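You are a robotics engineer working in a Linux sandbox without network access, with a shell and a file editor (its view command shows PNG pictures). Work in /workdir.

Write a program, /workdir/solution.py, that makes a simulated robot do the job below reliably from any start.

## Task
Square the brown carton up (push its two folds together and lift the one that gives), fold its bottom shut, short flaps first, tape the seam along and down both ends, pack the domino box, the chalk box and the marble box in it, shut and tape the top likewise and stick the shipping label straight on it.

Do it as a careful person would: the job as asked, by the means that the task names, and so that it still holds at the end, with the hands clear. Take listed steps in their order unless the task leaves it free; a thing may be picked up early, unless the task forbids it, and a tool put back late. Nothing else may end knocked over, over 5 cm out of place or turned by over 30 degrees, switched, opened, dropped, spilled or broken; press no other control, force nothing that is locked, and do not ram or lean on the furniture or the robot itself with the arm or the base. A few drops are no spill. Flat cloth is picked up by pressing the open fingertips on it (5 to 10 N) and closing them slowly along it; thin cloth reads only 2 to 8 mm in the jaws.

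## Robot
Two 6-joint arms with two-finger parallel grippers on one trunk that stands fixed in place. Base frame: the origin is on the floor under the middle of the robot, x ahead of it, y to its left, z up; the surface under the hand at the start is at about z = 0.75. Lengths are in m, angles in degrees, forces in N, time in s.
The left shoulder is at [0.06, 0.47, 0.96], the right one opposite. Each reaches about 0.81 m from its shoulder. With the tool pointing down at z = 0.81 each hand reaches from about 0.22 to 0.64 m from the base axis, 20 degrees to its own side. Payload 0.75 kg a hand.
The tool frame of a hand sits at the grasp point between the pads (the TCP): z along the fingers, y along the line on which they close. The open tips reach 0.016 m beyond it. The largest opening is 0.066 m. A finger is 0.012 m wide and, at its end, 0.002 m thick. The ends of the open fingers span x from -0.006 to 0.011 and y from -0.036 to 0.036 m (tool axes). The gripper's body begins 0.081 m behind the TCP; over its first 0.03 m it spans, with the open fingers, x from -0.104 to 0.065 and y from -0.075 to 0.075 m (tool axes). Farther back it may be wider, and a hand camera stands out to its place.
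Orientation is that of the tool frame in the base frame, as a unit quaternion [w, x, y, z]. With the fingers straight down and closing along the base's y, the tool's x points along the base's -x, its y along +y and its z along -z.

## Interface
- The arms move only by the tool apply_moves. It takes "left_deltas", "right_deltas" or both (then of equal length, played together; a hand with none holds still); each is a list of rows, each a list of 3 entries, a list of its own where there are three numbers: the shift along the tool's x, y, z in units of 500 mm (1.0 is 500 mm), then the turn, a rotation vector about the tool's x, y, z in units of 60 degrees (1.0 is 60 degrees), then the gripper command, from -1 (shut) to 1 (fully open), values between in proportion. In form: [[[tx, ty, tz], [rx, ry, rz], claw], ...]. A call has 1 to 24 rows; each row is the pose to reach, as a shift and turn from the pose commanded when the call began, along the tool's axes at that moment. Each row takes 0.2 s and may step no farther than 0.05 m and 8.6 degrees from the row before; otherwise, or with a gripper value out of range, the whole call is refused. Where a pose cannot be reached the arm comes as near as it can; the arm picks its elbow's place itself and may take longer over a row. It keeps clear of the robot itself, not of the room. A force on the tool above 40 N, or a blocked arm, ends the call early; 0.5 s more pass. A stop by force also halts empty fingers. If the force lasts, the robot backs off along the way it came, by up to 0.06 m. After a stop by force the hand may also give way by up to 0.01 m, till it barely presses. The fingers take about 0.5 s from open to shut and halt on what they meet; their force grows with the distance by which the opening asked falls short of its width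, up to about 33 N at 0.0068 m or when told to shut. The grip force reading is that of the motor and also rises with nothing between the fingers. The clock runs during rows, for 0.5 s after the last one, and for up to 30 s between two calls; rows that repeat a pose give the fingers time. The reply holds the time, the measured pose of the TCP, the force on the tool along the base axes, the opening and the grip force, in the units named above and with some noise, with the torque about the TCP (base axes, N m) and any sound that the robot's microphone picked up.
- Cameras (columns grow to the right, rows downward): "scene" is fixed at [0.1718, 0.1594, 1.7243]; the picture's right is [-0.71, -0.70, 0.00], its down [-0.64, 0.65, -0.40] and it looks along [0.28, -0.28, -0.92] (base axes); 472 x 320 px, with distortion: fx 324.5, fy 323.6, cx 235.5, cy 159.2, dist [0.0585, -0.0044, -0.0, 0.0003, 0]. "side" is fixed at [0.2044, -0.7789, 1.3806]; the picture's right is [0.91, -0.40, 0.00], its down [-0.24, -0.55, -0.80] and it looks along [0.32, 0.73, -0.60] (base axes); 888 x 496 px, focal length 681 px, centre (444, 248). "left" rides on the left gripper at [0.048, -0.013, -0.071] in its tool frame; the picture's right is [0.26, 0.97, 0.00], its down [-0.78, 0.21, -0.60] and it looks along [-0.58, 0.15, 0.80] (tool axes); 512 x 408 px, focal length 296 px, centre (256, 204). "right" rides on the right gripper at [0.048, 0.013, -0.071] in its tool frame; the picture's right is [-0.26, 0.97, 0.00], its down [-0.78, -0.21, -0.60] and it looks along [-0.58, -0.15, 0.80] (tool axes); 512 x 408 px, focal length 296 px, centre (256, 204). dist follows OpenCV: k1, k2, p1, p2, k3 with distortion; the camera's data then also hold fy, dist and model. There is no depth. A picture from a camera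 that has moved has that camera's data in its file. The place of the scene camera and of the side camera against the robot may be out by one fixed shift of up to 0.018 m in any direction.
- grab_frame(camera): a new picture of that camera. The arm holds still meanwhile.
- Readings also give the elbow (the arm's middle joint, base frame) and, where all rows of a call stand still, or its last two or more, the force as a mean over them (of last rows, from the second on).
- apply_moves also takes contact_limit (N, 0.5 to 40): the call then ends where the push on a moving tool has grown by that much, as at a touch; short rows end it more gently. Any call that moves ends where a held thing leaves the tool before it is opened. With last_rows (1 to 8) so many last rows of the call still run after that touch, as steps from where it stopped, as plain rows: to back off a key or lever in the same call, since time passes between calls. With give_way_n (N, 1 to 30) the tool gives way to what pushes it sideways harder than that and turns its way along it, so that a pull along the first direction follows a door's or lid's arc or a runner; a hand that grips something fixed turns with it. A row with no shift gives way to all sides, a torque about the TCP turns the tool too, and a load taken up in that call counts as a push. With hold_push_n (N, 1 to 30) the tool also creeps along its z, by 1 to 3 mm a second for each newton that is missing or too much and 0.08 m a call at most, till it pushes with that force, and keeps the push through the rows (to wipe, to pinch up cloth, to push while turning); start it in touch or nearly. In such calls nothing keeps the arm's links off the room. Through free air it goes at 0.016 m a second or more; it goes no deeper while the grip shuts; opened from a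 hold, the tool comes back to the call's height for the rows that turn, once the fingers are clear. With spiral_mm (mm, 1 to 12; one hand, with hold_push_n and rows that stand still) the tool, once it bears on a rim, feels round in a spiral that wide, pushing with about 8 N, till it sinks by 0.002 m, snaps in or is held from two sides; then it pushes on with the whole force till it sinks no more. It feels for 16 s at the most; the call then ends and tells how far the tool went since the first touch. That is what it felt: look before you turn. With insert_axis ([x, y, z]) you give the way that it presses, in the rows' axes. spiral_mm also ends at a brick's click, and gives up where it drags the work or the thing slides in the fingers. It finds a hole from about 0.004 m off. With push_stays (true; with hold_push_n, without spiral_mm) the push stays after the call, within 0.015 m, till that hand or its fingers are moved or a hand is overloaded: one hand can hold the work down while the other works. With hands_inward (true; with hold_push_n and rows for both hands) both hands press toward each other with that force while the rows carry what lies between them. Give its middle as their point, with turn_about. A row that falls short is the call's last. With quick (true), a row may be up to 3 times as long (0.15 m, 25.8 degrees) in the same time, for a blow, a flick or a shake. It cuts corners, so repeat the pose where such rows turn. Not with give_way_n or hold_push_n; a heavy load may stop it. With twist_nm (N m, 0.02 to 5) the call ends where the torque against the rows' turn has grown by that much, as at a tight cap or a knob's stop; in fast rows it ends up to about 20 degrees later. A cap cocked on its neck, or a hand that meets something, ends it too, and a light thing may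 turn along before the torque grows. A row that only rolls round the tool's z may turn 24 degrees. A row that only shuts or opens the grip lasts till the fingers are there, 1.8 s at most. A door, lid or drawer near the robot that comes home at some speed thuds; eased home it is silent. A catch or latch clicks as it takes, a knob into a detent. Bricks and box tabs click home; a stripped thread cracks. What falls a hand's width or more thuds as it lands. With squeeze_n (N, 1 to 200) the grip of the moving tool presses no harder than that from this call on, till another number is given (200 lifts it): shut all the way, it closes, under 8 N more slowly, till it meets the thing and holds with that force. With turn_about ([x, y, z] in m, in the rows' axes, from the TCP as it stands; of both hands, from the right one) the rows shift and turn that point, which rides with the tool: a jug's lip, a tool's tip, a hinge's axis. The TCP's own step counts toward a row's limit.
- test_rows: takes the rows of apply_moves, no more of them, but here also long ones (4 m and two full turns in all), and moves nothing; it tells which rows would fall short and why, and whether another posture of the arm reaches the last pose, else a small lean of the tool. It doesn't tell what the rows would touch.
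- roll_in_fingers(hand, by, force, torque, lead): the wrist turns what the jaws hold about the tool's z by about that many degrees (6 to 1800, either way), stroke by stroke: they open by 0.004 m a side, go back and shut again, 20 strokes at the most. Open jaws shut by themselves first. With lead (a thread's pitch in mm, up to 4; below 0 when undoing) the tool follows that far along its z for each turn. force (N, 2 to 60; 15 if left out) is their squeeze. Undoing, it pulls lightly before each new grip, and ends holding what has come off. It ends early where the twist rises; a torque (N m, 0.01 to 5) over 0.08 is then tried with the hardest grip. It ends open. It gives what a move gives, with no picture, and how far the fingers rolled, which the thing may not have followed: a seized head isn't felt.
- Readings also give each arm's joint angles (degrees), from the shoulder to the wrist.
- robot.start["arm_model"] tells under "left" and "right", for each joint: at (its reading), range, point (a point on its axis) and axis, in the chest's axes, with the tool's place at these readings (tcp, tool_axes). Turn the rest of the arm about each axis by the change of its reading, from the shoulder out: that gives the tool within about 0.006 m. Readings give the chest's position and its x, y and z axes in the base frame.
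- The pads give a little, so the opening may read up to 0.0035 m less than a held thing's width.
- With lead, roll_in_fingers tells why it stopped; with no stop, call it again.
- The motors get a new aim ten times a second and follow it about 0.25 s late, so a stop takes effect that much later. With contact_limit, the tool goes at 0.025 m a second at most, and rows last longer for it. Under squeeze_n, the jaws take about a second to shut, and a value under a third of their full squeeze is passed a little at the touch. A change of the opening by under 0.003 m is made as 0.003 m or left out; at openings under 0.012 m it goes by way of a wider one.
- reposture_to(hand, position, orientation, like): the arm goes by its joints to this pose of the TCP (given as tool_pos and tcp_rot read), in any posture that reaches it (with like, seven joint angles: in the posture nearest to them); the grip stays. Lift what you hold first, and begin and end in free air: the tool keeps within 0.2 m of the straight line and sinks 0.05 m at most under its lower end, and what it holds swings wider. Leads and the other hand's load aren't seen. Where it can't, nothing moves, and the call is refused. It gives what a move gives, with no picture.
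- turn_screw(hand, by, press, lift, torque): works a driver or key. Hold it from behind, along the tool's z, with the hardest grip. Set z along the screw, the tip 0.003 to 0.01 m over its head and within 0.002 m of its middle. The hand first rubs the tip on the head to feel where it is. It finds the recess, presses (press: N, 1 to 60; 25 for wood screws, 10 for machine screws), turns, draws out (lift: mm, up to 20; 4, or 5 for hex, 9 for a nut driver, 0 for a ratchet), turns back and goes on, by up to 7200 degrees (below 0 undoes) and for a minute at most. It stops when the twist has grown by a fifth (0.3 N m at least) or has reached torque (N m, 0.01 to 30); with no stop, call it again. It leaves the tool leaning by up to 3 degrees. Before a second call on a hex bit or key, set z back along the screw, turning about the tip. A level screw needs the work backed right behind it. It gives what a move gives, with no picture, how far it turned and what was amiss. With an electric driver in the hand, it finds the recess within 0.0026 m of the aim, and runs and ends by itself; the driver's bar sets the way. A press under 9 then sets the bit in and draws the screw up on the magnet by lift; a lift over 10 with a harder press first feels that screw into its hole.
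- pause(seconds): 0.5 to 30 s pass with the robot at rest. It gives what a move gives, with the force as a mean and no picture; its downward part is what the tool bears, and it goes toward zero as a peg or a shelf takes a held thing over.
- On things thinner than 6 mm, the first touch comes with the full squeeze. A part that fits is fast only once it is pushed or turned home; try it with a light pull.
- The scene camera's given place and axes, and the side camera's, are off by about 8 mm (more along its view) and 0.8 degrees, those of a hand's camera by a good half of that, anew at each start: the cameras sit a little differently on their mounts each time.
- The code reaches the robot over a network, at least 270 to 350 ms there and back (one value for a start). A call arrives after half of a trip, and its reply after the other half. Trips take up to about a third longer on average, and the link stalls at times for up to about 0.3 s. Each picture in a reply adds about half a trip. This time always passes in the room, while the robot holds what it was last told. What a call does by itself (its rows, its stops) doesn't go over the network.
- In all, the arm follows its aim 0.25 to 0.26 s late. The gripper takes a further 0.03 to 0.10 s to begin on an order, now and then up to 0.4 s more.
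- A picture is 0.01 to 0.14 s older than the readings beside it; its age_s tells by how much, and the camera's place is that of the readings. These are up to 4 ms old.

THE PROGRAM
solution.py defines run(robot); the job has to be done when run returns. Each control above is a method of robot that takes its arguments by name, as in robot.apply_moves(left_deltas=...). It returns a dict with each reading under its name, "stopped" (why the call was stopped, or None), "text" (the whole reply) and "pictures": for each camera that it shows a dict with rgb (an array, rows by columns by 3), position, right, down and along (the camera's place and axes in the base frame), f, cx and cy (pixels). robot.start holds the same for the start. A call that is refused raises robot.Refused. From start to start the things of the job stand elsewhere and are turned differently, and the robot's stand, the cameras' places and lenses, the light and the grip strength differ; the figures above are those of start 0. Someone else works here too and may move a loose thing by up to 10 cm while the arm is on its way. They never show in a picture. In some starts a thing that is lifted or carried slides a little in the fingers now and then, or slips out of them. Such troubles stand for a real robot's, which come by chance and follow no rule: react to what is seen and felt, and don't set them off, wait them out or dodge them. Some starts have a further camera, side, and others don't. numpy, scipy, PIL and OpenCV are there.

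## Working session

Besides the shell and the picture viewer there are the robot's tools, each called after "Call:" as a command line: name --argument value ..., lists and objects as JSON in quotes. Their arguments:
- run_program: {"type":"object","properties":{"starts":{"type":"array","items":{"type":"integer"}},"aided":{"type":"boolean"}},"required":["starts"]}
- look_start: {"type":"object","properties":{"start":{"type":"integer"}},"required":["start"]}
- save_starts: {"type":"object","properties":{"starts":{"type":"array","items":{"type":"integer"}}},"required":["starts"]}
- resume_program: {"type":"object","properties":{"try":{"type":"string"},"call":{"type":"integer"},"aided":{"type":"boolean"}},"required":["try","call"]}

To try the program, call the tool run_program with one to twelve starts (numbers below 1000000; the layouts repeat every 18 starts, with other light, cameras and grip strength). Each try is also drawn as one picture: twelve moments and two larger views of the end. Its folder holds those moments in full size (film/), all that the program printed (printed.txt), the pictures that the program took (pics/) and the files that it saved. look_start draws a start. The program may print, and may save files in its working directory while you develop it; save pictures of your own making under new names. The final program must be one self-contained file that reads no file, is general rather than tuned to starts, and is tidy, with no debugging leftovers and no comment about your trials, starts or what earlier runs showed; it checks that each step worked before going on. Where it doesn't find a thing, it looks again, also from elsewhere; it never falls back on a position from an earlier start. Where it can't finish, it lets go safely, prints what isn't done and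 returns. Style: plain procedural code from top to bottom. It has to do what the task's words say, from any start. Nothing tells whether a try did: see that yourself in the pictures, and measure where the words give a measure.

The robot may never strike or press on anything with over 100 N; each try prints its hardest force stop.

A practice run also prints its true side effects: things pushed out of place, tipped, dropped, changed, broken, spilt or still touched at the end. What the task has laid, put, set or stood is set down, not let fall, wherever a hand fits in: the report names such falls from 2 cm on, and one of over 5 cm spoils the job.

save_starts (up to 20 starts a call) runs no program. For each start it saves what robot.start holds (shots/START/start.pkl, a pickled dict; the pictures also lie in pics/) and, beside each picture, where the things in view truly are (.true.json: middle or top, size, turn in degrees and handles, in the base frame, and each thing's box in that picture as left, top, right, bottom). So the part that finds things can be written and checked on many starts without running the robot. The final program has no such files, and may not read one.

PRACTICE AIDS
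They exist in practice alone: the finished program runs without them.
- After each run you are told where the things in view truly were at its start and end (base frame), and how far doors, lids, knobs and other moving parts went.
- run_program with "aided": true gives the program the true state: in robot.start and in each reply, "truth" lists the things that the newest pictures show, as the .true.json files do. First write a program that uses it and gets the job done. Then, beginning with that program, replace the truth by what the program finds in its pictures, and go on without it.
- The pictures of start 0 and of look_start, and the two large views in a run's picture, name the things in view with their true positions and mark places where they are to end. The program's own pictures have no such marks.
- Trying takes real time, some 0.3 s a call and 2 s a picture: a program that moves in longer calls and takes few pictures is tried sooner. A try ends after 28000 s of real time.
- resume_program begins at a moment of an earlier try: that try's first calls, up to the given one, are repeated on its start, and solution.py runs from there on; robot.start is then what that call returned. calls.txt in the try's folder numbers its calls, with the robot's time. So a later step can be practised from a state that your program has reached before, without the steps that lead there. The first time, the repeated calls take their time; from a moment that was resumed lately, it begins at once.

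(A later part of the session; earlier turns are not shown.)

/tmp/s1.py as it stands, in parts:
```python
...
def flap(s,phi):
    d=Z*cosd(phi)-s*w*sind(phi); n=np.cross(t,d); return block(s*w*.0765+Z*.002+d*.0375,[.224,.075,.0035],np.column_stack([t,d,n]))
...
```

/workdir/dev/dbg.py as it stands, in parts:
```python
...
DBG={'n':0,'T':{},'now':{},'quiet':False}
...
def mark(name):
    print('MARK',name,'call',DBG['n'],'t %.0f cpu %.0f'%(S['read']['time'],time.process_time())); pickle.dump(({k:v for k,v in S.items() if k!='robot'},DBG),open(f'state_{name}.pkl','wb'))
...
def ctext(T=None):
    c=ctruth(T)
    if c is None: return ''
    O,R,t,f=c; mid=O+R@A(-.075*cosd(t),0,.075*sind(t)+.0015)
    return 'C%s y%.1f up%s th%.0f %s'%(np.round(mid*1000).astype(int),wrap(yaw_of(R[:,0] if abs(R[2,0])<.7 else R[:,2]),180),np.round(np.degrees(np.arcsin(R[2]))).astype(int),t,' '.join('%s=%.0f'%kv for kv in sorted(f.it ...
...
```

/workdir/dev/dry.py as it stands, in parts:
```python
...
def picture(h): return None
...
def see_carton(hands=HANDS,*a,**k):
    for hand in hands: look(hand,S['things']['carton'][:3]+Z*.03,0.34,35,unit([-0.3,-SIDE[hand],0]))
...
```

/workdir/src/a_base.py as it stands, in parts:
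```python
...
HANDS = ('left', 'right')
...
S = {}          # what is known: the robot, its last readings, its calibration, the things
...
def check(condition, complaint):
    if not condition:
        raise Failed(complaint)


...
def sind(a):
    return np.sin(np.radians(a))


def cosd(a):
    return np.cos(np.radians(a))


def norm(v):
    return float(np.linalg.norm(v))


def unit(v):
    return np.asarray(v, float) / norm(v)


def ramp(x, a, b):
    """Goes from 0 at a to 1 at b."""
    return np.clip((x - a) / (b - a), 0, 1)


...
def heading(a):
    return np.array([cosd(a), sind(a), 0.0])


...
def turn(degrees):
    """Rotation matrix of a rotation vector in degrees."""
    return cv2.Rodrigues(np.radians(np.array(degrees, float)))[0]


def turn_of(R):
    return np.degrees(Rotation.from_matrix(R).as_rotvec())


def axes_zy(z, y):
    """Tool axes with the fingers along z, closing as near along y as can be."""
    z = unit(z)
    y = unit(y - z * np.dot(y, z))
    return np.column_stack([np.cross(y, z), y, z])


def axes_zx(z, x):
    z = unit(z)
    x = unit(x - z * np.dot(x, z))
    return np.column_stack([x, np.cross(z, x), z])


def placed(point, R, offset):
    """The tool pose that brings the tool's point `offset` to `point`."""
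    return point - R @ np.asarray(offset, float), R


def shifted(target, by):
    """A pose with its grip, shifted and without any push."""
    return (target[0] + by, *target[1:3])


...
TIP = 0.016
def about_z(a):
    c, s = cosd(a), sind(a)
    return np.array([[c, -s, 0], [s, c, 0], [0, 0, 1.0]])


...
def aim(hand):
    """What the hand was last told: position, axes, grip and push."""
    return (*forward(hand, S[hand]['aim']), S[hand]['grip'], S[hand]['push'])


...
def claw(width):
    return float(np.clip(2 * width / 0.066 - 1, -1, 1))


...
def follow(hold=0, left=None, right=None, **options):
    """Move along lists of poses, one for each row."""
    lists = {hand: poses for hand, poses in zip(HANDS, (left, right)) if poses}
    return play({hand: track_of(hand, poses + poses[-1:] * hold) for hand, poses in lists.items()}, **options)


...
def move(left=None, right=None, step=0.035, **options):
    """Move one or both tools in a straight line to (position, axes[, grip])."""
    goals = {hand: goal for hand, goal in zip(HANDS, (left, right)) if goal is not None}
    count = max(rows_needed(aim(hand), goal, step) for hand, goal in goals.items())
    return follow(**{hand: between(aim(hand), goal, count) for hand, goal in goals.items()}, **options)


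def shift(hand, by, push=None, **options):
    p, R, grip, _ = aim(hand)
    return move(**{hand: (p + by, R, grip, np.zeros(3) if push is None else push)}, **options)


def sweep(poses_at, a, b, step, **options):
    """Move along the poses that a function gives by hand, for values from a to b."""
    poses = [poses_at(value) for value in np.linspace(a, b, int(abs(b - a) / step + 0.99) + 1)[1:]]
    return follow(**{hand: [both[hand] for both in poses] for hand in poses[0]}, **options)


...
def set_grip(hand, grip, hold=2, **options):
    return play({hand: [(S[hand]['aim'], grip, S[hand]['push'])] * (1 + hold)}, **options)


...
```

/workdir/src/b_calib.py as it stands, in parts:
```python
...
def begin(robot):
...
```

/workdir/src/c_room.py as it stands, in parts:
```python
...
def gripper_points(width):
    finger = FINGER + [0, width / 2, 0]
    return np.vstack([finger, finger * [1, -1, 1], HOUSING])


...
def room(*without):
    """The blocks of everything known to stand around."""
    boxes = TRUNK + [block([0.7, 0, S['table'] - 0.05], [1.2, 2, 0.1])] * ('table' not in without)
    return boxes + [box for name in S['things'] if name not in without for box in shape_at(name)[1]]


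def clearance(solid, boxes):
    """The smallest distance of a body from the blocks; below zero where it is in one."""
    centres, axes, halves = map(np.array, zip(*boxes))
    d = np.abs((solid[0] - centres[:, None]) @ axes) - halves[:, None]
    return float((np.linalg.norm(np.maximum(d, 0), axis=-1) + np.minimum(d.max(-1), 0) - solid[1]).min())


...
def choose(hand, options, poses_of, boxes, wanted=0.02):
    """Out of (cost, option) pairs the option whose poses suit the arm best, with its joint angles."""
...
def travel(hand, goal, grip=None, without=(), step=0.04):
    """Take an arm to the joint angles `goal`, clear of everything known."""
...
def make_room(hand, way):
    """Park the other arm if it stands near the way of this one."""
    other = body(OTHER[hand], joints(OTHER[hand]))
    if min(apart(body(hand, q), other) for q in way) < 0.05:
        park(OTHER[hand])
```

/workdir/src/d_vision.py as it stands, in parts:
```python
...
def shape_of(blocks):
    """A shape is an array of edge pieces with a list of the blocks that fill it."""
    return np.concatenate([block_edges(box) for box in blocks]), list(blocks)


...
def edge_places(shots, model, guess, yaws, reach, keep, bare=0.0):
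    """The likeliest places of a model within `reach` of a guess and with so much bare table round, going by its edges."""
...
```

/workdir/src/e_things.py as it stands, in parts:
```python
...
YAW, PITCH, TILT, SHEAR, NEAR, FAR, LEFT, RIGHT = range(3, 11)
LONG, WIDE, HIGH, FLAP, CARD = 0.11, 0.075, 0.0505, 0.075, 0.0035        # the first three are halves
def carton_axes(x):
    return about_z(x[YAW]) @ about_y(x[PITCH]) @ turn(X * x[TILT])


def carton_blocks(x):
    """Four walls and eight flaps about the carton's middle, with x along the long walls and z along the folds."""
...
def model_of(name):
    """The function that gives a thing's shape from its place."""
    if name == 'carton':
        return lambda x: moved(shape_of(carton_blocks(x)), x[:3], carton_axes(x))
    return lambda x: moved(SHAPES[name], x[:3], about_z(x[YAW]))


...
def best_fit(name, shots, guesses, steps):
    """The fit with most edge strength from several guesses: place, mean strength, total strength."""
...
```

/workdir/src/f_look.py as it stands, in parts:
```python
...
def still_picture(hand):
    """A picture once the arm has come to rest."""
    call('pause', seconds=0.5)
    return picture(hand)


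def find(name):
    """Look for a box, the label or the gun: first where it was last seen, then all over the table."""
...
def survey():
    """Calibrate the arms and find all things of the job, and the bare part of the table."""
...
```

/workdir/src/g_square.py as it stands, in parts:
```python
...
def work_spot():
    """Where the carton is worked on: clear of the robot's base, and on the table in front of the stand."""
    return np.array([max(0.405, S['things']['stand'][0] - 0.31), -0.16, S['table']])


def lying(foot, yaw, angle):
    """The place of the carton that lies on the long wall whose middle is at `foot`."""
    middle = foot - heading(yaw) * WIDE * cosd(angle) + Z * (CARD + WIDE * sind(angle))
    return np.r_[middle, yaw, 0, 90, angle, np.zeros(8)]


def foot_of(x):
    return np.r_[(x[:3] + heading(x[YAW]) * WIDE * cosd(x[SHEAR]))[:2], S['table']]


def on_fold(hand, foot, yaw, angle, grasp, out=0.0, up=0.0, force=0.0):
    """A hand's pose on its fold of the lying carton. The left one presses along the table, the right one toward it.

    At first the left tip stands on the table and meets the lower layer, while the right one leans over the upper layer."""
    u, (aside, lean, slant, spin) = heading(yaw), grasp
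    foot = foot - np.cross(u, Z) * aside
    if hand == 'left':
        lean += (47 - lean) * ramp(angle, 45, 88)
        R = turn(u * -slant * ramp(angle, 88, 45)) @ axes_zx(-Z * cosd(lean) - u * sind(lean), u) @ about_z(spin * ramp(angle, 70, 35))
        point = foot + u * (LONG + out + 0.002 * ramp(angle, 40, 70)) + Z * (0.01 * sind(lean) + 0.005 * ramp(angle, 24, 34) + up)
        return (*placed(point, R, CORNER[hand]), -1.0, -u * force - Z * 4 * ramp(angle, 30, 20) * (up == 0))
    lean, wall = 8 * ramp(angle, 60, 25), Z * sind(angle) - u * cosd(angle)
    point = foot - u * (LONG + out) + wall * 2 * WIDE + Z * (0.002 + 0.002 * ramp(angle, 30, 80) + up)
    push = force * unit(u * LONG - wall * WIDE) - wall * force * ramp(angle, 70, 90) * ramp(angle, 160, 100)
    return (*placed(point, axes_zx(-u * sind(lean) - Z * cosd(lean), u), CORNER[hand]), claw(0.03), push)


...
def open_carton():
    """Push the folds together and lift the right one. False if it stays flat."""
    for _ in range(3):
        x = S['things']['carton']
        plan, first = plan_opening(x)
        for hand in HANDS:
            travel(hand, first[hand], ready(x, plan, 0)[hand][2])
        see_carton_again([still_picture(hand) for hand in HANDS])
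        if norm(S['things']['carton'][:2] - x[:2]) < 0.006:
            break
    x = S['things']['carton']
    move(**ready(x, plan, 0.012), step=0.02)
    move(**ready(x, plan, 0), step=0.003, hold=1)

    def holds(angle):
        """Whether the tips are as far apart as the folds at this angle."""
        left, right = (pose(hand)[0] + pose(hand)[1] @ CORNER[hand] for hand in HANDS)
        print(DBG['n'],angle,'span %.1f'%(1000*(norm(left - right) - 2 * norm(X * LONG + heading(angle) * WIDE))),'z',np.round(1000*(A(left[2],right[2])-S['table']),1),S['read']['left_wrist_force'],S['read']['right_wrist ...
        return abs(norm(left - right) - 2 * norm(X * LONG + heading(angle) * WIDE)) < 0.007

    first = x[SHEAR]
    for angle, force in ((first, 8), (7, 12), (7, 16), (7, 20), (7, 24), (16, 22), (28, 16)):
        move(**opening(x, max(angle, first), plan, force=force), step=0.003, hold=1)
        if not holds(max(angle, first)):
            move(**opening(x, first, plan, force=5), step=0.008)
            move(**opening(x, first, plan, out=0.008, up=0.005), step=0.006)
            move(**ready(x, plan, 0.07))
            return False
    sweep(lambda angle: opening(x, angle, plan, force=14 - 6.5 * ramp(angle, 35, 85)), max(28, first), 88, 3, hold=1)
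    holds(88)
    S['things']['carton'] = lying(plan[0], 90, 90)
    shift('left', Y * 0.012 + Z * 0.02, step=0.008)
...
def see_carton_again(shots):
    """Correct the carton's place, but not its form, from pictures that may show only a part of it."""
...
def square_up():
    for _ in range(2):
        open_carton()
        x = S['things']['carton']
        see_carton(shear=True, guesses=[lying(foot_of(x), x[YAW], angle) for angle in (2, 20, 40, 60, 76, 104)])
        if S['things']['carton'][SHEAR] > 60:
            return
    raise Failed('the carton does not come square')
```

View /workdir/v/a.png

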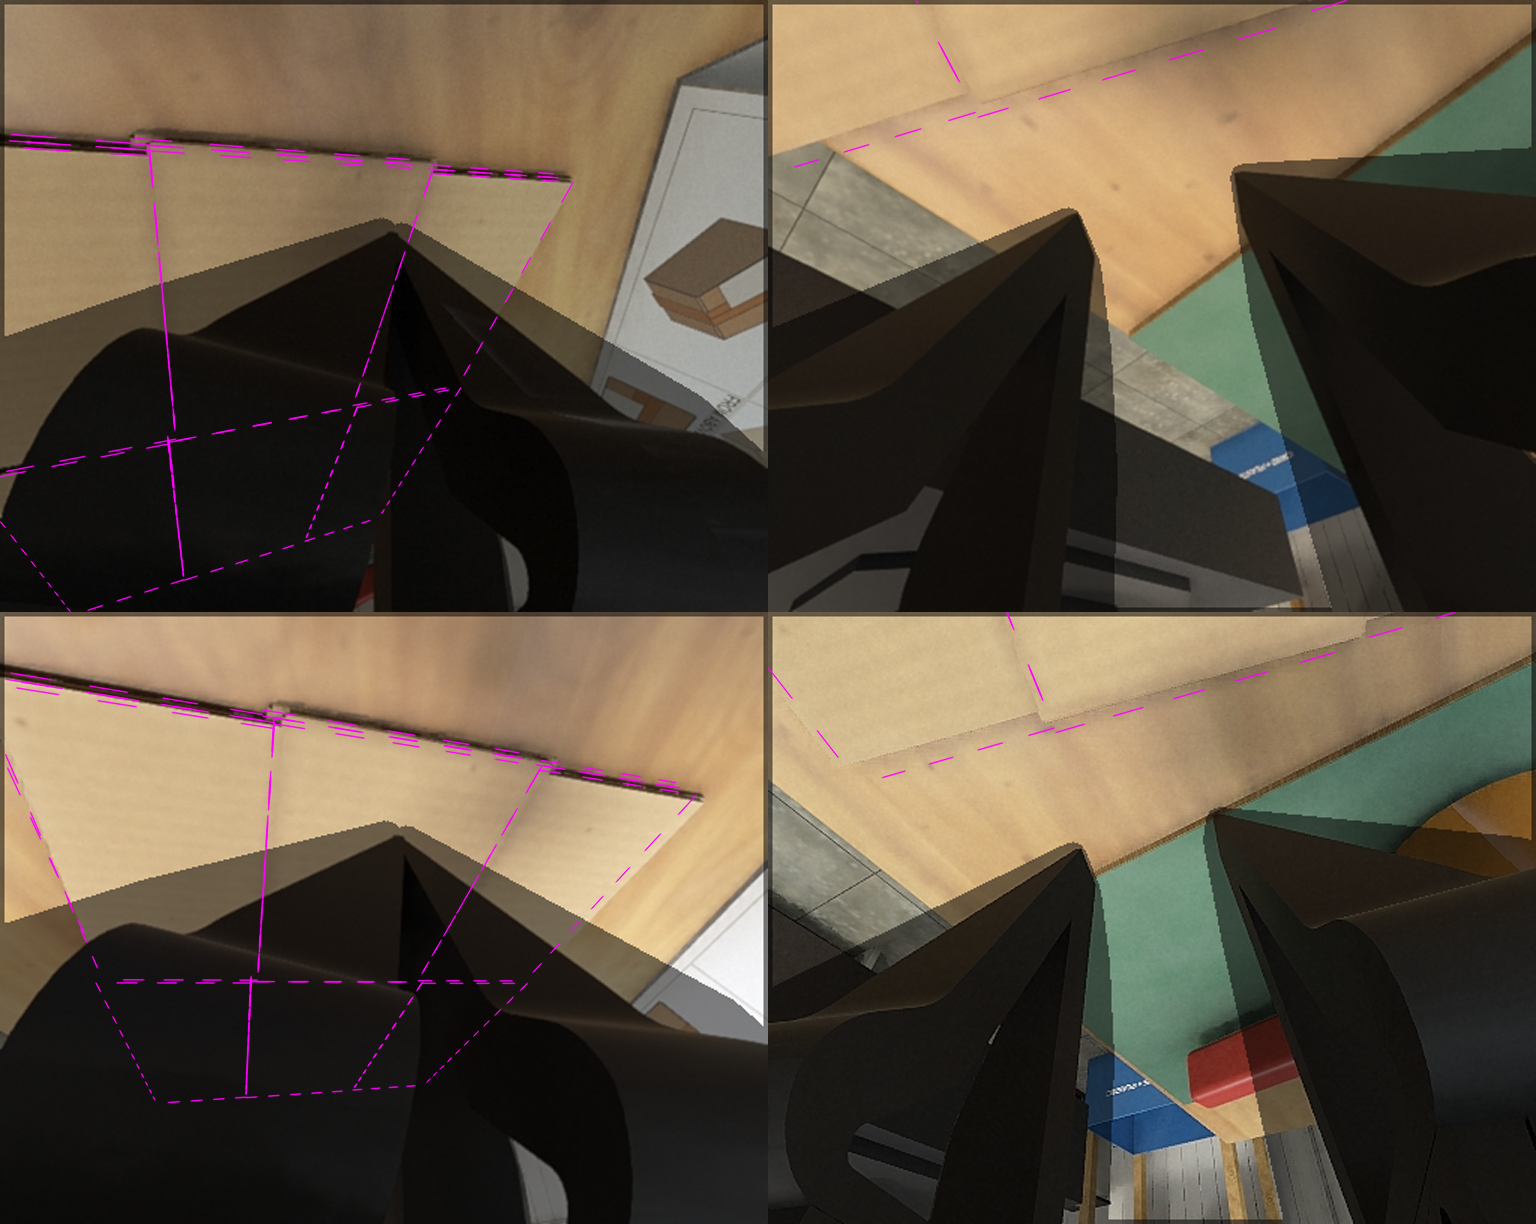

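```bash
cd /workdir
python - <<'E'
s=open('src/g_square.py').read()
s=s.replace("Z * (0.002 + 0.002 * ramp(angle, 30, 80) + up)","Z * (0.003 * ramp(angle, 30, 80) - 0.001 + up)")
s=s.replace("((first, 8), (7, 12), (7, 16), (7, 20), (7, 24), (16, 22), (28, 16))","((first, 1), (first, 9), (7, 14), (8, 21), (16, 20), (28, 15))")
s=s.replace("        if not holds(max(angle, first)):","        if force > 1 and not holds(max(angle, first)):")
s=s.replace("""        if S['things']['carton'][SHEAR] > 60:
            return
""","""        x = S['things']['carton']
        if x[SHEAR] > 60:
            return
        S['things']['carton'] = lying(foot_of(x), x[YAW], x[SHEAR] if x[SHEAR] > 8 else 2)
""")
open('src/g_square.py','w').write(s)
E
sed -n 75,140p src/g_square.py
```

```text
def overbend(foot, yaw, grasp, start, goal):
    """Bend the walls on past square with the right hand and hold them there, so that they stay square."""
    def bent(angle, force=7.5, **how):
        return dict(right=on_fold('right', foot, yaw, angle, grasp, force=force, **how))

    sweep(bent, start, goal, 4, hold=1)
    call('pause', seconds=8)
    sweep(lambda a: bent(a, 6 * ramp(a, goal - 45, goal), up=0.012 * ramp(a, goal - 10, goal - 40),
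                         out=0.012 * ramp(a, goal - 25, goal - 55)), goal, 72, 5)
    shift('right', Z * 0.05)


def open_carton():
    """Push the folds together and lift the right one. False if it stays flat."""
    for _ in range(3):
        x = S['things']['carton']
        plan, first = plan_opening(x)
        for hand in HANDS:
            travel(hand, first[hand], ready(x, plan, 0)[hand][2])
        see_carton_again([still_picture(hand) for hand in HANDS])
        if norm(S['things']['carton'][:2] - x[:2]) < 0.006:
            break
    x = S['things']['carton']
    move(**ready(x, plan, 0.012), step=0.02)
    move(**ready(x, plan, 0), step=0.003, hold=1)

    def holds(angle):
        """Whether the tips are as far apart as the folds at this angle."""
        left, right = (pose(hand)[0] + pose(hand)[1] @ CORNER[hand] for hand in HANDS)
        print(DBG['n'],angle,'span %.1f'%(1000*(norm(left - right) - 2 * norm(X * LONG + heading(angle) * WIDE))),'z',np.round(1000*(A(left[2],right[2])-S['table']),1),S['read']['left_wrist_force'],S['read']['right_wrist_force'],ctext()[18:])
        return abs(norm(left - right) - 2 * norm(X * LONG + heading(angle) * WIDE)) < 0.007

    first = x[SHEAR]
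    for angle, force in ((first, 1), (first, 9), (7, 14), (8, 21), (16, 20), (28, 15)):
        move(**opening(x, max(angle, first), plan, force=force), step=0.003, hold=1)
        if force > 1 and not holds(max(angle, first)):
            move(**opening(x, first, plan, force=5), step=0.008)
            move(**opening(x, first, plan, out=0.008, up=0.005), step=0.006)
            move(**ready(x, plan, 0.07))
            return False
    sweep(lambda angle: opening(x, angle, plan, force=14 - 6.5 * ramp(angle, 35, 85)), max(28, first), 88, 3, hold=1)
    holds(88)
    S['things']['carton'] = lying(plan[0], 90, 90)
    shift('left', Y * 0.012 + Z * 0.02, step=0.008)
    shift('left', Y * 0.07 + Z * 0.17)
    overbend(plan[0], 90, plan[1], 88, 135)
    return True


def see_carton_again(shots):
    """Correct the carton's place, but not its form, from pictures that may show only a part of it."""
    x, model = S['things']['carton'], model_of('carton')
    places = [x] + edge_places(shots, model, x, x[YAW] + np.arange(-12, 13, 6), 0.12, 3)
    found, strength, total = best_fit('carton', shots, places, [0.001, 0.001, 0, 0.3] + [0] * 11)
    if strength > 0.9 and norm(found[:2] - x[:2]) < 0.006:
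        S['things']['carton'] = found
    else:
        see_carton()


def square_up():
    for _ in range(2):
        open_carton()
        x = S['things']['carton']
        see_carton(shear=True, guesses=[lying(foot_of(x), x[YAW], angle) for angle in (2, 20, 40, 60, 76, 104)])
        x = S['things']['carton']
```

```bash
cd /workdir && python - <<'E'
s=open('src/g_square.py').read()
a=s.index('def see_carton_again'); b=s.index('def square_up')
s=s[:a]+s[b:]
s=s.replace("""        see_carton_again([still_picture(hand) for hand in HANDS])
        if norm(S['things']['carton'][:2] - x[:2]) < 0.006:
            break
""","""        if still_there('carton', HANDS):
            break
""")
s=s.replace("for _ in range(2):\n        open_carton()","for _ in range(4):\n        open_carton()")
open('src/g_square.py','w').write(s)
s=open('src/f_look.py').read()
s+='''

def still_there(name, hands):
    """Check from where the hands are that a thing has not moved, and correct its place. If it has, find it anew."""
    x, model, shots = S['things'][name], model_of(name), [still_picture(hand) for hand in hands]
    places = [x] + edge_places(shots, model, x, x[YAW] + np.arange(-12, 13, 6), 0.12, 3)
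    found, strength, _ = best_fit(name, shots, places, np.r_[0.001, 0.001, 0, 0.4, np.zeros(len(x) - 4)])
    if strength > (0.9 if name == 'carton' else 1.6) and norm(found[:2] - x[:2]) < 0.006 and abs(found[YAW] - x[YAW]) < 4:
        S['things'][name] = found
        return True
    if name == 'carton':
        see_carton()
    else:
        find(name)
    return False


def approach(hand, poses, without=('carton',)):
    """Take an arm to the first of the poses, in a posture that serves for all of them."""
    way = choose(hand, [(0, poses)], list, room(*without))[1]
    travel(hand, way[0], poses[0][2])


def reach_for(name, hand, options, poses_of):
    """Take a hand to the first pose of the best (cost, option) pair that `options` gives, with the thing in its place."""
    for _ in range(4):
        option, way = choose(hand, options(), poses_of, room(name))
        make_room(hand, way)
        travel(hand, way[0], poses_of(option)[0][2])
        if still_there(name, [hand]):
            break
    return option
'''
open('src/f_look.py','w').write(s)
E
cat > src/h_turn.py <<'E'


# ---------------------------------------------------------------- turning the carton

WORK_YAW = -15      # the heading of the seam at the work spot


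def upright(closed):
    """The place of the carton at the work spot, with an open end up and the other one open or closed."""
    height = HIGH + (0.002 if closed else FLAP)
    return np.r_[work_spot() + Z * height, WORK_YAW, 0, 0, 90, np.zeros(4), np.full(4, 90 * closed)]


def carton_points(x):
    """Points on the carton's edges, in its own axes."""
    return shape_of(carton_blocks(x))[0][:, 0]


def carrying(x, goal, axes):
    """The carton's middle and axes on a low way to the goal, where it has the given axes."""
    points, spin = carton_points(x), turn_of(axes @ carton_axes(x).T)
    parts = np.linspace(0, 1, int(max(norm(spin) / 6.5, norm(goal[:2] - x[:2]) / 0.02)) + 2)[1:]
    way = []
    for part, lift in [(0, 0.01), (0, 0.022), *((f, 0.035) for f in (0, *parts)), (1, 0.022), (1, 0.012), (1, 0.005), (1, -0.001)]:
        R = turn(spin * part) @ carton_axes(x)
        way.append((np.r_[x[:2] + part * (goal[:2] - x[:2]), S['table'] + lift - (points @ R[2]).min()], R))
    return way


def carry_carton(goal):
    """Pinch a flap of the carton's working end and stand the carton at the goal. False if it was lost on the way."""
    def pinch(k, side, sense):
        centre, R, _ = carton_blocks(S['things']['carton'])[4 + k - NEAR]
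        return centre + R[:, 2] * (FLAP / 2 - 0.018), axes_zy(R[:, 1] * sind(side) - R[:, 2] * cosd(side), R[:, 0] * sense)

    def poses_of(option, every=4):
        x, (p, R) = S['things']['carton'], pinch(*option[1:4])
        at, axes = x[:3] + carton_axes(x) @ p, carton_axes(x) @ R
        axes = axes_zy(axes[:, 2] - Z * option[4], axes[:, 1])
        way = carrying(x, goal, about_z(goal[YAW] + option[0]))
        return [(at - axes[:, 2] * 0.06, axes, claw(0.04)), (at, axes, claw(0.04))] + [(c + K @ p, K @ R, -1.0) for c, K in way[::-every][::-1]]

    def options():
        x, found = S['things']['carton'], []
        points, blocks = carton_points(x), carton_blocks(x)
        for half in (0, 180):
            way = carrying(x, goal, about_z(goal[YAW] + half))
            crowded = 6 * ramp(min(clearance((c + points @ K.T, 0), room('carton', 'table')) for c, K in way), 0.03, -0.01) ** 2
            for k, side, sense, dip in product((NEAR, FAR, LEFT, RIGHT), (0, 25, -25), (1, -1), (0, 0.14)):
                p, R = pinch(k, side, sense)
                free = clearance((p + gripper_points(0.04) @ R.T, 0), blocks[:4 + k - NEAR] + blocks[5 + k - NEAR:])
                if free > 0.008 and (carton_axes(x) @ p)[2] > 0.04 and abs(x[k]) < 20:
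                    found.append((crowded + len(way) / 20 + dip, (half, k, side, sense, dip)))
        return found

    poses = poses_of(reach_for('carton', 'right', options, poses_of), 1)
    move(right=poses[0])
    move(right=poses[1], step=0.015, hold=1)
    set_grip('right', -1, hold=4, squeeze_n=200)
    held = 0.001 < gap('right') < 0.008 and follow(right=poses[2:], hold=1) and gap('right') > 0.001
    set_grip('right', claw(0.03))
    if held:
        S['things']['carton'] = goal
    shift('right', -aim('right')[1][:, 2] * 0.07)
    return held


def stand_on_flaps():
    """Stand the squared carton at the work spot with the end up that faced the robot: its bottom."""
    x = S['things']['carton']
    S['things']['carton'] = np.r_[x[:3], x[YAW] - 180, 0, 90, 180 - x[SHEAR], np.zeros(8)]
    check(carry_carton(upright(False)), 'lost')
    see_carton(shear=True, flaps=(NEAR, FAR, LEFT, RIGHT))
E
cat > src/i_fold.py <<'E'


# ---------------------------------------------------------------- folding the flaps

def seam():
    """The upright carton's middle, the way along its seam toward the robot, and the way across it to the left."""
    x = S['things']['carton']
    return x[:3], -heading(x[YAW]), heading(x[YAW] + 90)


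def outward(k):
    return heading(S['things']['carton'][YAW] + (180, 0, 90, -90)[k - NEAR])


def on_flap(k, angle, far, off=0.002):
    """The point `far` from the fold of a flap that stands at `angle`, and `off` outside its middle plane."""
    out = outward(k)
    hinge = seam()[0] + (out * (WIDE + CARD / 2) + Z * HIGH if k >= LEFT else out * (LONG + CARD / 2) + Z * (HIGH - CARD))
    return hinge + (Z * cosd(angle) - out * sind(angle)) * far + (out * cosd(angle) + Z * sind(angle)) * off


def leaning(near, left):
    """The direction of fingers whose hand leans by these angles toward the carton's near end and to its left."""
    _, t, w = seam()
    return unit(-t * np.tan(np.radians(near)) - w * np.tan(np.radians(left)) - Z)


def note_flaps(**angles):
    for k, name in enumerate(('near', 'far', 'left', 'right'), NEAR):
        S['things']['carton'][k] = angles.get(name, S['things']['carton'][k])


def on_short_flaps(angle):
    """The shut left hand on the near flap, and the far finger of the open right hand on the far flap."""
    _, t, w = seam()
    push = {k: -(outward(k) * cosd(angle) + Z * sind(angle)) * 3 * ramp(angle, 0, 30) for k in (NEAR, FAR)}
    left = placed(on_flap(NEAR, angle, 0.056 - 0.016 * ramp(angle, 50, 100)) + w * 0.018, axes_zx(leaning(46, 0), -Z), (0.007, 0, TIP))
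    right = placed(on_flap(FAR, angle, 0.056) + w * 0.018, axes_zy(leaning(-8 - 12 * ramp(angle, 20, 90), -15), t), (0.0025, -0.033, TIP))
    return dict(left=(*left, -1.0, push[NEAR]), right=(*right, 1.0, push[FAR]))


def astride(near, left, up, force=0.0):
    """The open right hand with the tip of its near finger at this place over the middle of the carton's top."""
    middle, t, w = seam()
    point = middle + t * near + w * left + Z * (HIGH + up)
    return (*placed(point, axes_zy(leaning(-20, -15), t), (0.0025, 0.034, TIP)), 1.0, -Z * force)


def on_long_flap(k, angle):
    """The shut left hand with the flank of its fingers on the edge of a long flap, near the end."""
    _, t, w = seam()
    out, back = outward(k), unit(w + t * 0.65)
    lean, inset = (90 - 14 * ramp(angle, 45, 70), 0.022) if k == LEFT else (57 + 14 * ramp(angle, 45, 85), 0.035)
    point = on_flap(k, max(angle, 0), FLAP) + t * 0.087 + out * FLAP * sind(max(-angle, 0)) + Z * 0.005 * ramp(angle, 0, -15)
    push = (-Z * 5 - out * 1.5 * ramp(angle, 70, 45)) * ramp(angle, -5, 22)
    return (*placed(point, axes_zx(-back * sind(lean) - Z * cosd(lean), -Z), (0.008 + 0.3 * inset, 0, TIP - inset)), -1.0, push)


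def fold_short_flaps():
    """Fold both short flaps in, and keep them down with the right hand."""
    first, last = on_short_flaps(-15), on_short_flaps(90)
    approach('right', [shifted(first['right'], Z * 0.04), last['right'], astride(0.047, 0.01, 0)])
    approach('left', [shifted(first['left'], Z * 0.05 + seam()[1] * 0.02), last['left'], on_long_flap(LEFT, 0), on_long_flap(RIGHT, 90)])
    move(**first, step=0.02)
    sweep(on_short_flaps, -15, 100, 4.5, hold=1)
    move(right=astride(0.03, 0.014, 0.0025, 3), step=0.005)
    move(right=astride(0.047, 0.01, -0.0145, 5.5), step=0.005, hold=1)
    note_flaps(near=90, far=90)
    shift('left', Z * 0.09 + seam()[1] * 0.07)


def fold_long_flaps():
    """Fold the left flap and then the right one over the short ones. The left hand stays across them."""
    middle, t, w = seam()
    approach('left', [shifted(on_long_flap(LEFT, -20), Z * 0.04 + w * 0.01), on_long_flap(LEFT, 86), on_long_flap(RIGHT, 0)])
    move(left=on_long_flap(LEFT, -20), step=0.015)
    sweep(lambda angle: dict(left=on_long_flap(LEFT, angle)), -20, 55, 4, hold=1)
    move(right=astride(0.04, 0.002, 0.05), step=0.01)
    move(right=astride(0.02, 0, 0.11))
    sweep(lambda angle: dict(left=on_long_flap(LEFT, angle)), 55, 86, 4, hold=1)
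    holding = (*placed(on_flap(LEFT, 90, 0.042) - t * 0.07, axes_zy(leaning(-15, -10), t), (0.0025, 0, TIP)), -1.0)
    move(right=shifted(holding, Z * 0.09))
    move(right=shifted(holding, Z * 0.008), step=0.02)
    move(right=(*holding, -Z * 11), step=0.003, hold=1)
    shift('left', Z * 0.12)
    move(left=shifted(on_long_flap(RIGHT, -10), Z * 0.03))
    move(left=on_long_flap(RIGHT, -10), step=0.01)
    sweep(lambda angle: dict(left=on_long_flap(RIGHT, angle)), -10, 90, 4)
    shift('left', 0 * Z, -Z * 10, hold=1)
    shift('right', Z * 0.12 - w * 0.05)
    note_flaps(left=90, right=90)
E
cat > dev/e45.py <<'E'
def rep(tag): print(tag,DBG['n'],np.round(S['things']['carton'][:3]*1000),np.round(S['things']['carton'][3:11]),ctext())
def stages():
    square_up(); rep('square'); mark('square')
    stand_on_flaps(); rep('stand'); mark('stand')
    fold_short_flaps(); rep('short'); picture('left'); picture('right')
    fold_long_flaps(); rep('long'); mark('folded')
    see_carton(('right',),(LEFT,RIGHT)); rep('seen')
def run(robot):
    begin(robot); survey(); mark('survey')
    stages()
E
cat > dev/mocks.py <<'E'
def still_there(name,hands): return True
_gap=gap
def gap(h): return _gap(h) if S[h]['grip']>-1 or sys._getframe(1).f_code.co_name in('body','situated') else DBG.get('held',0.003)
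E
python dev/dry.py e45.py $(cat dev/all.txt) 2>&1 | grep -v "span\|open_carton\|^square\|^stand\|^short\|^long\|^seen" | cut -c1-220
```

```text
009_start0
    FAILED [('stand_on_flaps', 72), ('carry_carton', 64), ('shift', 303), ('move', 298), ('follow', 279), ('track_of', 270)] the right hand cannot reach [ 0.425 -0.086  1.053]
009_start1
    FAILED [('stand_on_flaps', 72), ('carry_carton', 64), ('shift', 303), ('move', 298), ('follow', 279), ('track_of', 270)] the right hand cannot reach [ 0.425 -0.086  1.051]
060_start2
    FAILED [('fold_short_flaps', 63), ('approach', 126), ('choose', 106)] the left arm has no room or no reach
060_start3
    FAILED [('stand_on_flaps', 72), ('carry_carton', 64), ('shift', 303), ('move', 298), ('follow', 279), ('track_of', 270)] the right hand cannot reach [ 0.425 -0.086  1.054]
060_start4
    FAILED [('fold_short_flaps', 63), ('approach', 126), ('choose', 106)] the left arm has no room or no reach
060_start5
    FAILED [('fold_short_flaps', 62), ('approach', 126), ('choose', 106)] the right arm has no room or no reach
060_start6
    FAILED [('stand_on_flaps', 72), ('carry_carton', 64), ('shift', 303), ('move', 298), ('follow', 279), ('track_of', 270)] the right hand cannot reach [ 0.425 -0.086  1.054]
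009_start7
    FAILED [('stand_on_flaps', 72), ('carry_carton', 64), ('shift', 303), ('move', 298), ('follow', 279), ('track_of', 270)] the right hand cannot reach [ 0.425 -0.086  1.054]
060_start8
    FAILED [('stand_on_flaps', 72), ('carry_carton', 64), ('shift', 303), ('move', 298), ('follow', 279), ('track_of', 270)] the right hand cannot reach [ 0.425 -0.086  1.053]
```

```bash
cd /workdir && cut -c1-230 runs/053_start1/printed.txt | head -40; echo; cut -c1-230 runs/055_start1/printed.txt | head -30; ls runs/051_start1 runs/045_start1 | grep shot
```

```text
[0.178  0.038  0.0221]
137 near roller [-142.   -2.    3.] n 14 gun 13 piv 5 err [-2.  1.  4.] F [-0.8  0.5 -1.1] Tz 0.01 gap 0.0218 C [ 397. -128.  876.] 
   >> 138 ['heard: rip']
138 press roller [-127.    0.   -3.] n 18 gun 12 piv 6 err [ 1.  1. -1.] F [-13.2   3.9  -6.4] Tz -0.96 gap 0.0225 C [ 397. -128.  876.] 
   >> 139 ['heard: rip']
139 up roller [-126.   -2.   46.] n 19 gun 12 piv 6 err [ 2.  1. -3.] F [-5.  -0.2 -9.8] Tz -0.75 gap 0.0228 C [ 397. -126.  876.] 
140 corner roller [-100.   -2.   73.] n 20 gun 18 piv 6 err [ 6.  4. -1.] F [-1.8  0.2 -8. ] Tz -0.00 gap 0.0218 C [ 397. -126.  876.] 
141 over roller [-96.  -2.  67.] n 12 gun 11 piv 6 err [-2.  0.  4.] F [-8.4  4.4 -4. ] Tz 0.04 gap 0.0218 C [ 397. -126.  876.] 
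   >> 142 ['heard: rip']
142 press roller [-95.  -3.  64.] n 7 gun 7 piv 7 err [-1.  0.  3.] F [-5.4  3.2  2.8] Tz 0.56 gap 0.0218 C [ 397. -126.  876.] 
   >> 143 ['heard: rip, rip, rip, rip, rip']
143 mid roller [-19.  -8.  65.] n -23 gun -23 piv 6 err [-2. -1. -0.] F [-4.9  5.4  3.8] Tz -0.43 gap 0.0218 C [ 397. -126.  876.] 
    carton  mid [ 397 -126  876] u [ 0.89 -0.45  0.  ] v [ 0.  0. -1.] th 88.7 babo=90 bat=0 fbo=90 ft=1 lbo=90 rbo=90 rt=-0
    carton  mid [ 397 -126  876] u [ 0.89 -0.45 -0.  ] v [-0.  0. -1.] th 88.7 babo=90 fbo=90 ft=1 lbo=90 rbo=90 rt=-0
MARK mid call 144
148 onA l [427 -67 943] err [-0.9  0.1 -1.2] [ 0.3 -0.3 -0.1] F [1.8, -2.1, 15.4] gap 0.0 
    carton  mid [ 397 -126  876] u [ 0.89 -0.45 -0.  ] v [ 0.  0. -1.] th 88.7 babo=90 fbo=90 ft=1 lbo=90 rbo=90 rt=-0
   >> 149 ['heard: rip, rip']
149 60 roller [49. -8. 64.] n -43 gun -47 piv 6 err [-2. -1. -4.] F [-2.3  0.8  6.8] Tz -0.74 gap 0.0223 C [ 397. -126.  876.] 
   >> 150 ['heard: rip, rip']
150 end roller [104.  -8.  64.] n -53 gun -58 piv 6 err [-2.  0. -5.] F [-4.3 -4.4  2.8] Tz -0.60 gap 0.0223 C [ 397. -126.  876.] 
    carton  mid [ 397 -126  876] u [ 0.89 -0.45 -0.  ] v [ 0.  0. -1.] th 88.7 babo=90 fbo=90 ft=1 lbo=90 rbo=90 rt=-0
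MARK end call 151
152 corner roller [119.  -7.  57.] n -55 gun -56 piv 6 err [-1.  0. -3.] F [-2.7 -4.6 -1.1] Tz 0.15 gap 0.0218 C [ 397. -126.  876.] 
153 round roller [118.  -6.  59.] n -59 gun -59 piv 4 err [2. 1. 7.] F [5.3 0.7 2.1] Tz 0.74 gap 0.0218 C [ 397. -127.  876.] 
154 down roller [119.  -3.  58.] n -65 gun -70 piv 0 err [12.  1. 20.] F [ 9.8  0.9 11.9] Tz -0.71 gap 0.0225 C [ 405. -133.  876.] 
    carton  mid [ 405 -133  876] u [ 0.91 -0.42 -0.  ] v [ 0.  0. -1.] th 88.8 babo=90 fbo=90 ft=-0 lbo=90 rbo=90 rt=-0
MARK down call 156
157 cut roller [119.  -3.  58.] n -56 gun -63 piv -0 err [11.  1. 21.] F [10.9  3.9  4.5] Tz -0.48 gap 0.0231 C [ 411. -136.  876.] 
158 cut roller [118.  -4.  59.] n -48 gun -54 piv -1 err [13.  0. 28.] F [12.1  3.8  8.4] Tz -0.29 gap 0.023 C [ 410. -136.  876.] 
159 cut roller [120.  -3.  57.] n -40 gun -43 piv -3 err [10.  0. 38.] F [11.   5.  12.9] Tz -0.30 gap 0.0224 C [ 411. -136.  876.] 
   >> 160 ['heard: snap']
160 cut roller [127. -19.  29.] n -30 gun -30 piv -5 err [ 3. -0. 19.] F [7.4 3.1 3.7] Tz 0.15 gap 0.0218 C [ 411. -136.  876.] 
162 off roller [174. -19.   7.] n -30 gun -29 piv -3 err [ 0. -0.  3.] F [-3.  -5.8 -2.1] Tz 0.19 gap 0.0218 C [ 411. -136.  876.] 
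    carton  mid [ 411 -136  876] u [ 0.91 -0.41 -0.  ] v [-0.  0. -1.] th 88.8 babo=90 fbo=90 ft=-0 lbo=90 rbo=90 rt=-0

[0.1815 0.0237 0.0178]
152 corner roller [142.  -1.  55.] n -54 gun -54 piv 5 err [-0.  0.  3.] F [-5.  -5.3 -3.3] Tz 0.26 gap 0.0218 C [ 397. -126.  876.] 
153 round roller [140.   1.  35.] n -54 gun -54 piv 5 err [1. 2. 5.] F [ 0.7 -0.2 -0.2] Tz 0.34 gap 0.0218 C [ 397. -126.  876.] 
   >> 154 ['heard: rip']
154 press roller [125.  -5.  34.] n -58 gun -56 piv 5 err [-4.  1. -1.] F [ 9.2  3.8 -5.9] Tz 0.87 gap 0.0224 C [ 397. -127.  876.] 
   >> 155 ['heard: rip']
155 down roller [126.  -5. -10.] n -59 gun -55 piv 4 err [-5.  2.  3.] F [5.2 1.2 0.1] Tz 0.82 gap 0.0225 C [ 397. -127.  876.] 
    carton  mid [ 397 -127  876] u [ 0.89 -0.45 -0.  ] v [-0.  0. -1.] th 88.8 babo=90 fbo=90 ft=1 lbo=90 rbo=90 rt=-0
MARK down call 157
158 cut roller [127.  -5. -15.] n -54 gun -49 piv 4 err [-5.  2. -2.] F [ 6.6  6.4 -9.9] Tz 0.69 gap 0.0225 C [ 397. -127.  876.] 
159 cut roller [126.  -5. -13.] n -48 gun -44 piv 4 err [-5.  2. -1.] F [ 7.   6.4 -8.9] Tz 0.73 gap 0.0225 C [ 397. -127.  876.] 
   >> 160 ['heard: snap']
160 cut roller [127.  -5. -10.] n -43 gun -39 piv 4 err [-2.  2. -0.] F [ 7.7  7.1 -8.1] Tz 0.70 gap 0.0225 C [ 397. -127.  876.] 
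162 off roller [183.  -5. -13.] n -30 gun -26 piv 4 err [ 2.  2. -3.] F [  0.3   1.5 -10.7] Tz 0.15 gap 0.0227 C [ 397. -127.  876.] 
    carton  mid [ 397 -127  876] u [ 0.89 -0.45 -0.  ] v [-0.  0. -1.] th 88.8 babo=90 fbo=90 ft=1 lbo=90 rbo=90 rt=-0
MARK cut call 164
    gun down grip point off [-6. -3.  2.] pivot 7 inplane -1 tilt 93 foot 0.773 gap 0.0218 F [-4.0, 0.3, 0.6] 32.7
    gun laid grip point off [-1. -5. -5.] pivot 1 inplane -1 tilt 9 foot 0.753 gap 0.0218 F [0.7, -0.6, 2.0] 33.0
    gun open grip point off [ 0. -7.  1.] pivot 3 inplane -2 tilt 0 foot 0.756 gap 0.0498 F [-0.9, 0.1, 2.6] 0.1
MARK back call 176
shot_115.pkl
shot_123.pkl
shot_124.pkl
shot_136.pkl
```

```bash
cd /workdir && ls && ls src dev && wc -l src/*.py
```

```text
__pycache__
dev
pics
runs
shots
solution.py
src
start0
v
dev:
all.txt
ba1.py
ba2.py
ba3.py
crop.py
dbg.py
dbg_old.py
design.py
dry.py
e1.py
e10.py
e11.py
e12.py
e13.py
e14.py
e15.py
e16.py
e17.py
e18.py
e19.py
e2.py
e20.py
e21.py
e22.py
e23.py
e24.py
e25.py
e26.py
e27.py
e28.py
e29.py
e3.py
e30.py
e31.py
e32.py
e33.py
e34.py
e35.py
e36.py
e37.py
e38.py
e39.py
e4.py
e40.py
e41.py
e42.py
e43.py
e44.py
e45.py
e5.py
e6.py
e7.py
e8.py
e9.py
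kin.py
lay.py
lib0.py
mk.sh
mocks.py
mont.py
mosaic0.py
t.py
u.py
vis0.py

src:
a_base.py
b_calib.py
c_room.py
d_vision.py
e_things.py
f_look.py
g_square.py
h_turn.py
i_fold.py
  341 src/a_base.py
  163 src/b_calib.py
  177 src/c_room.py
  202 src/d_vision.py
   97 src/e_things.py
  138 src/f_look.py
  132 src/g_square.py
   73 src/h_turn.py
   91 src/i_fold.py
 1414 total
```

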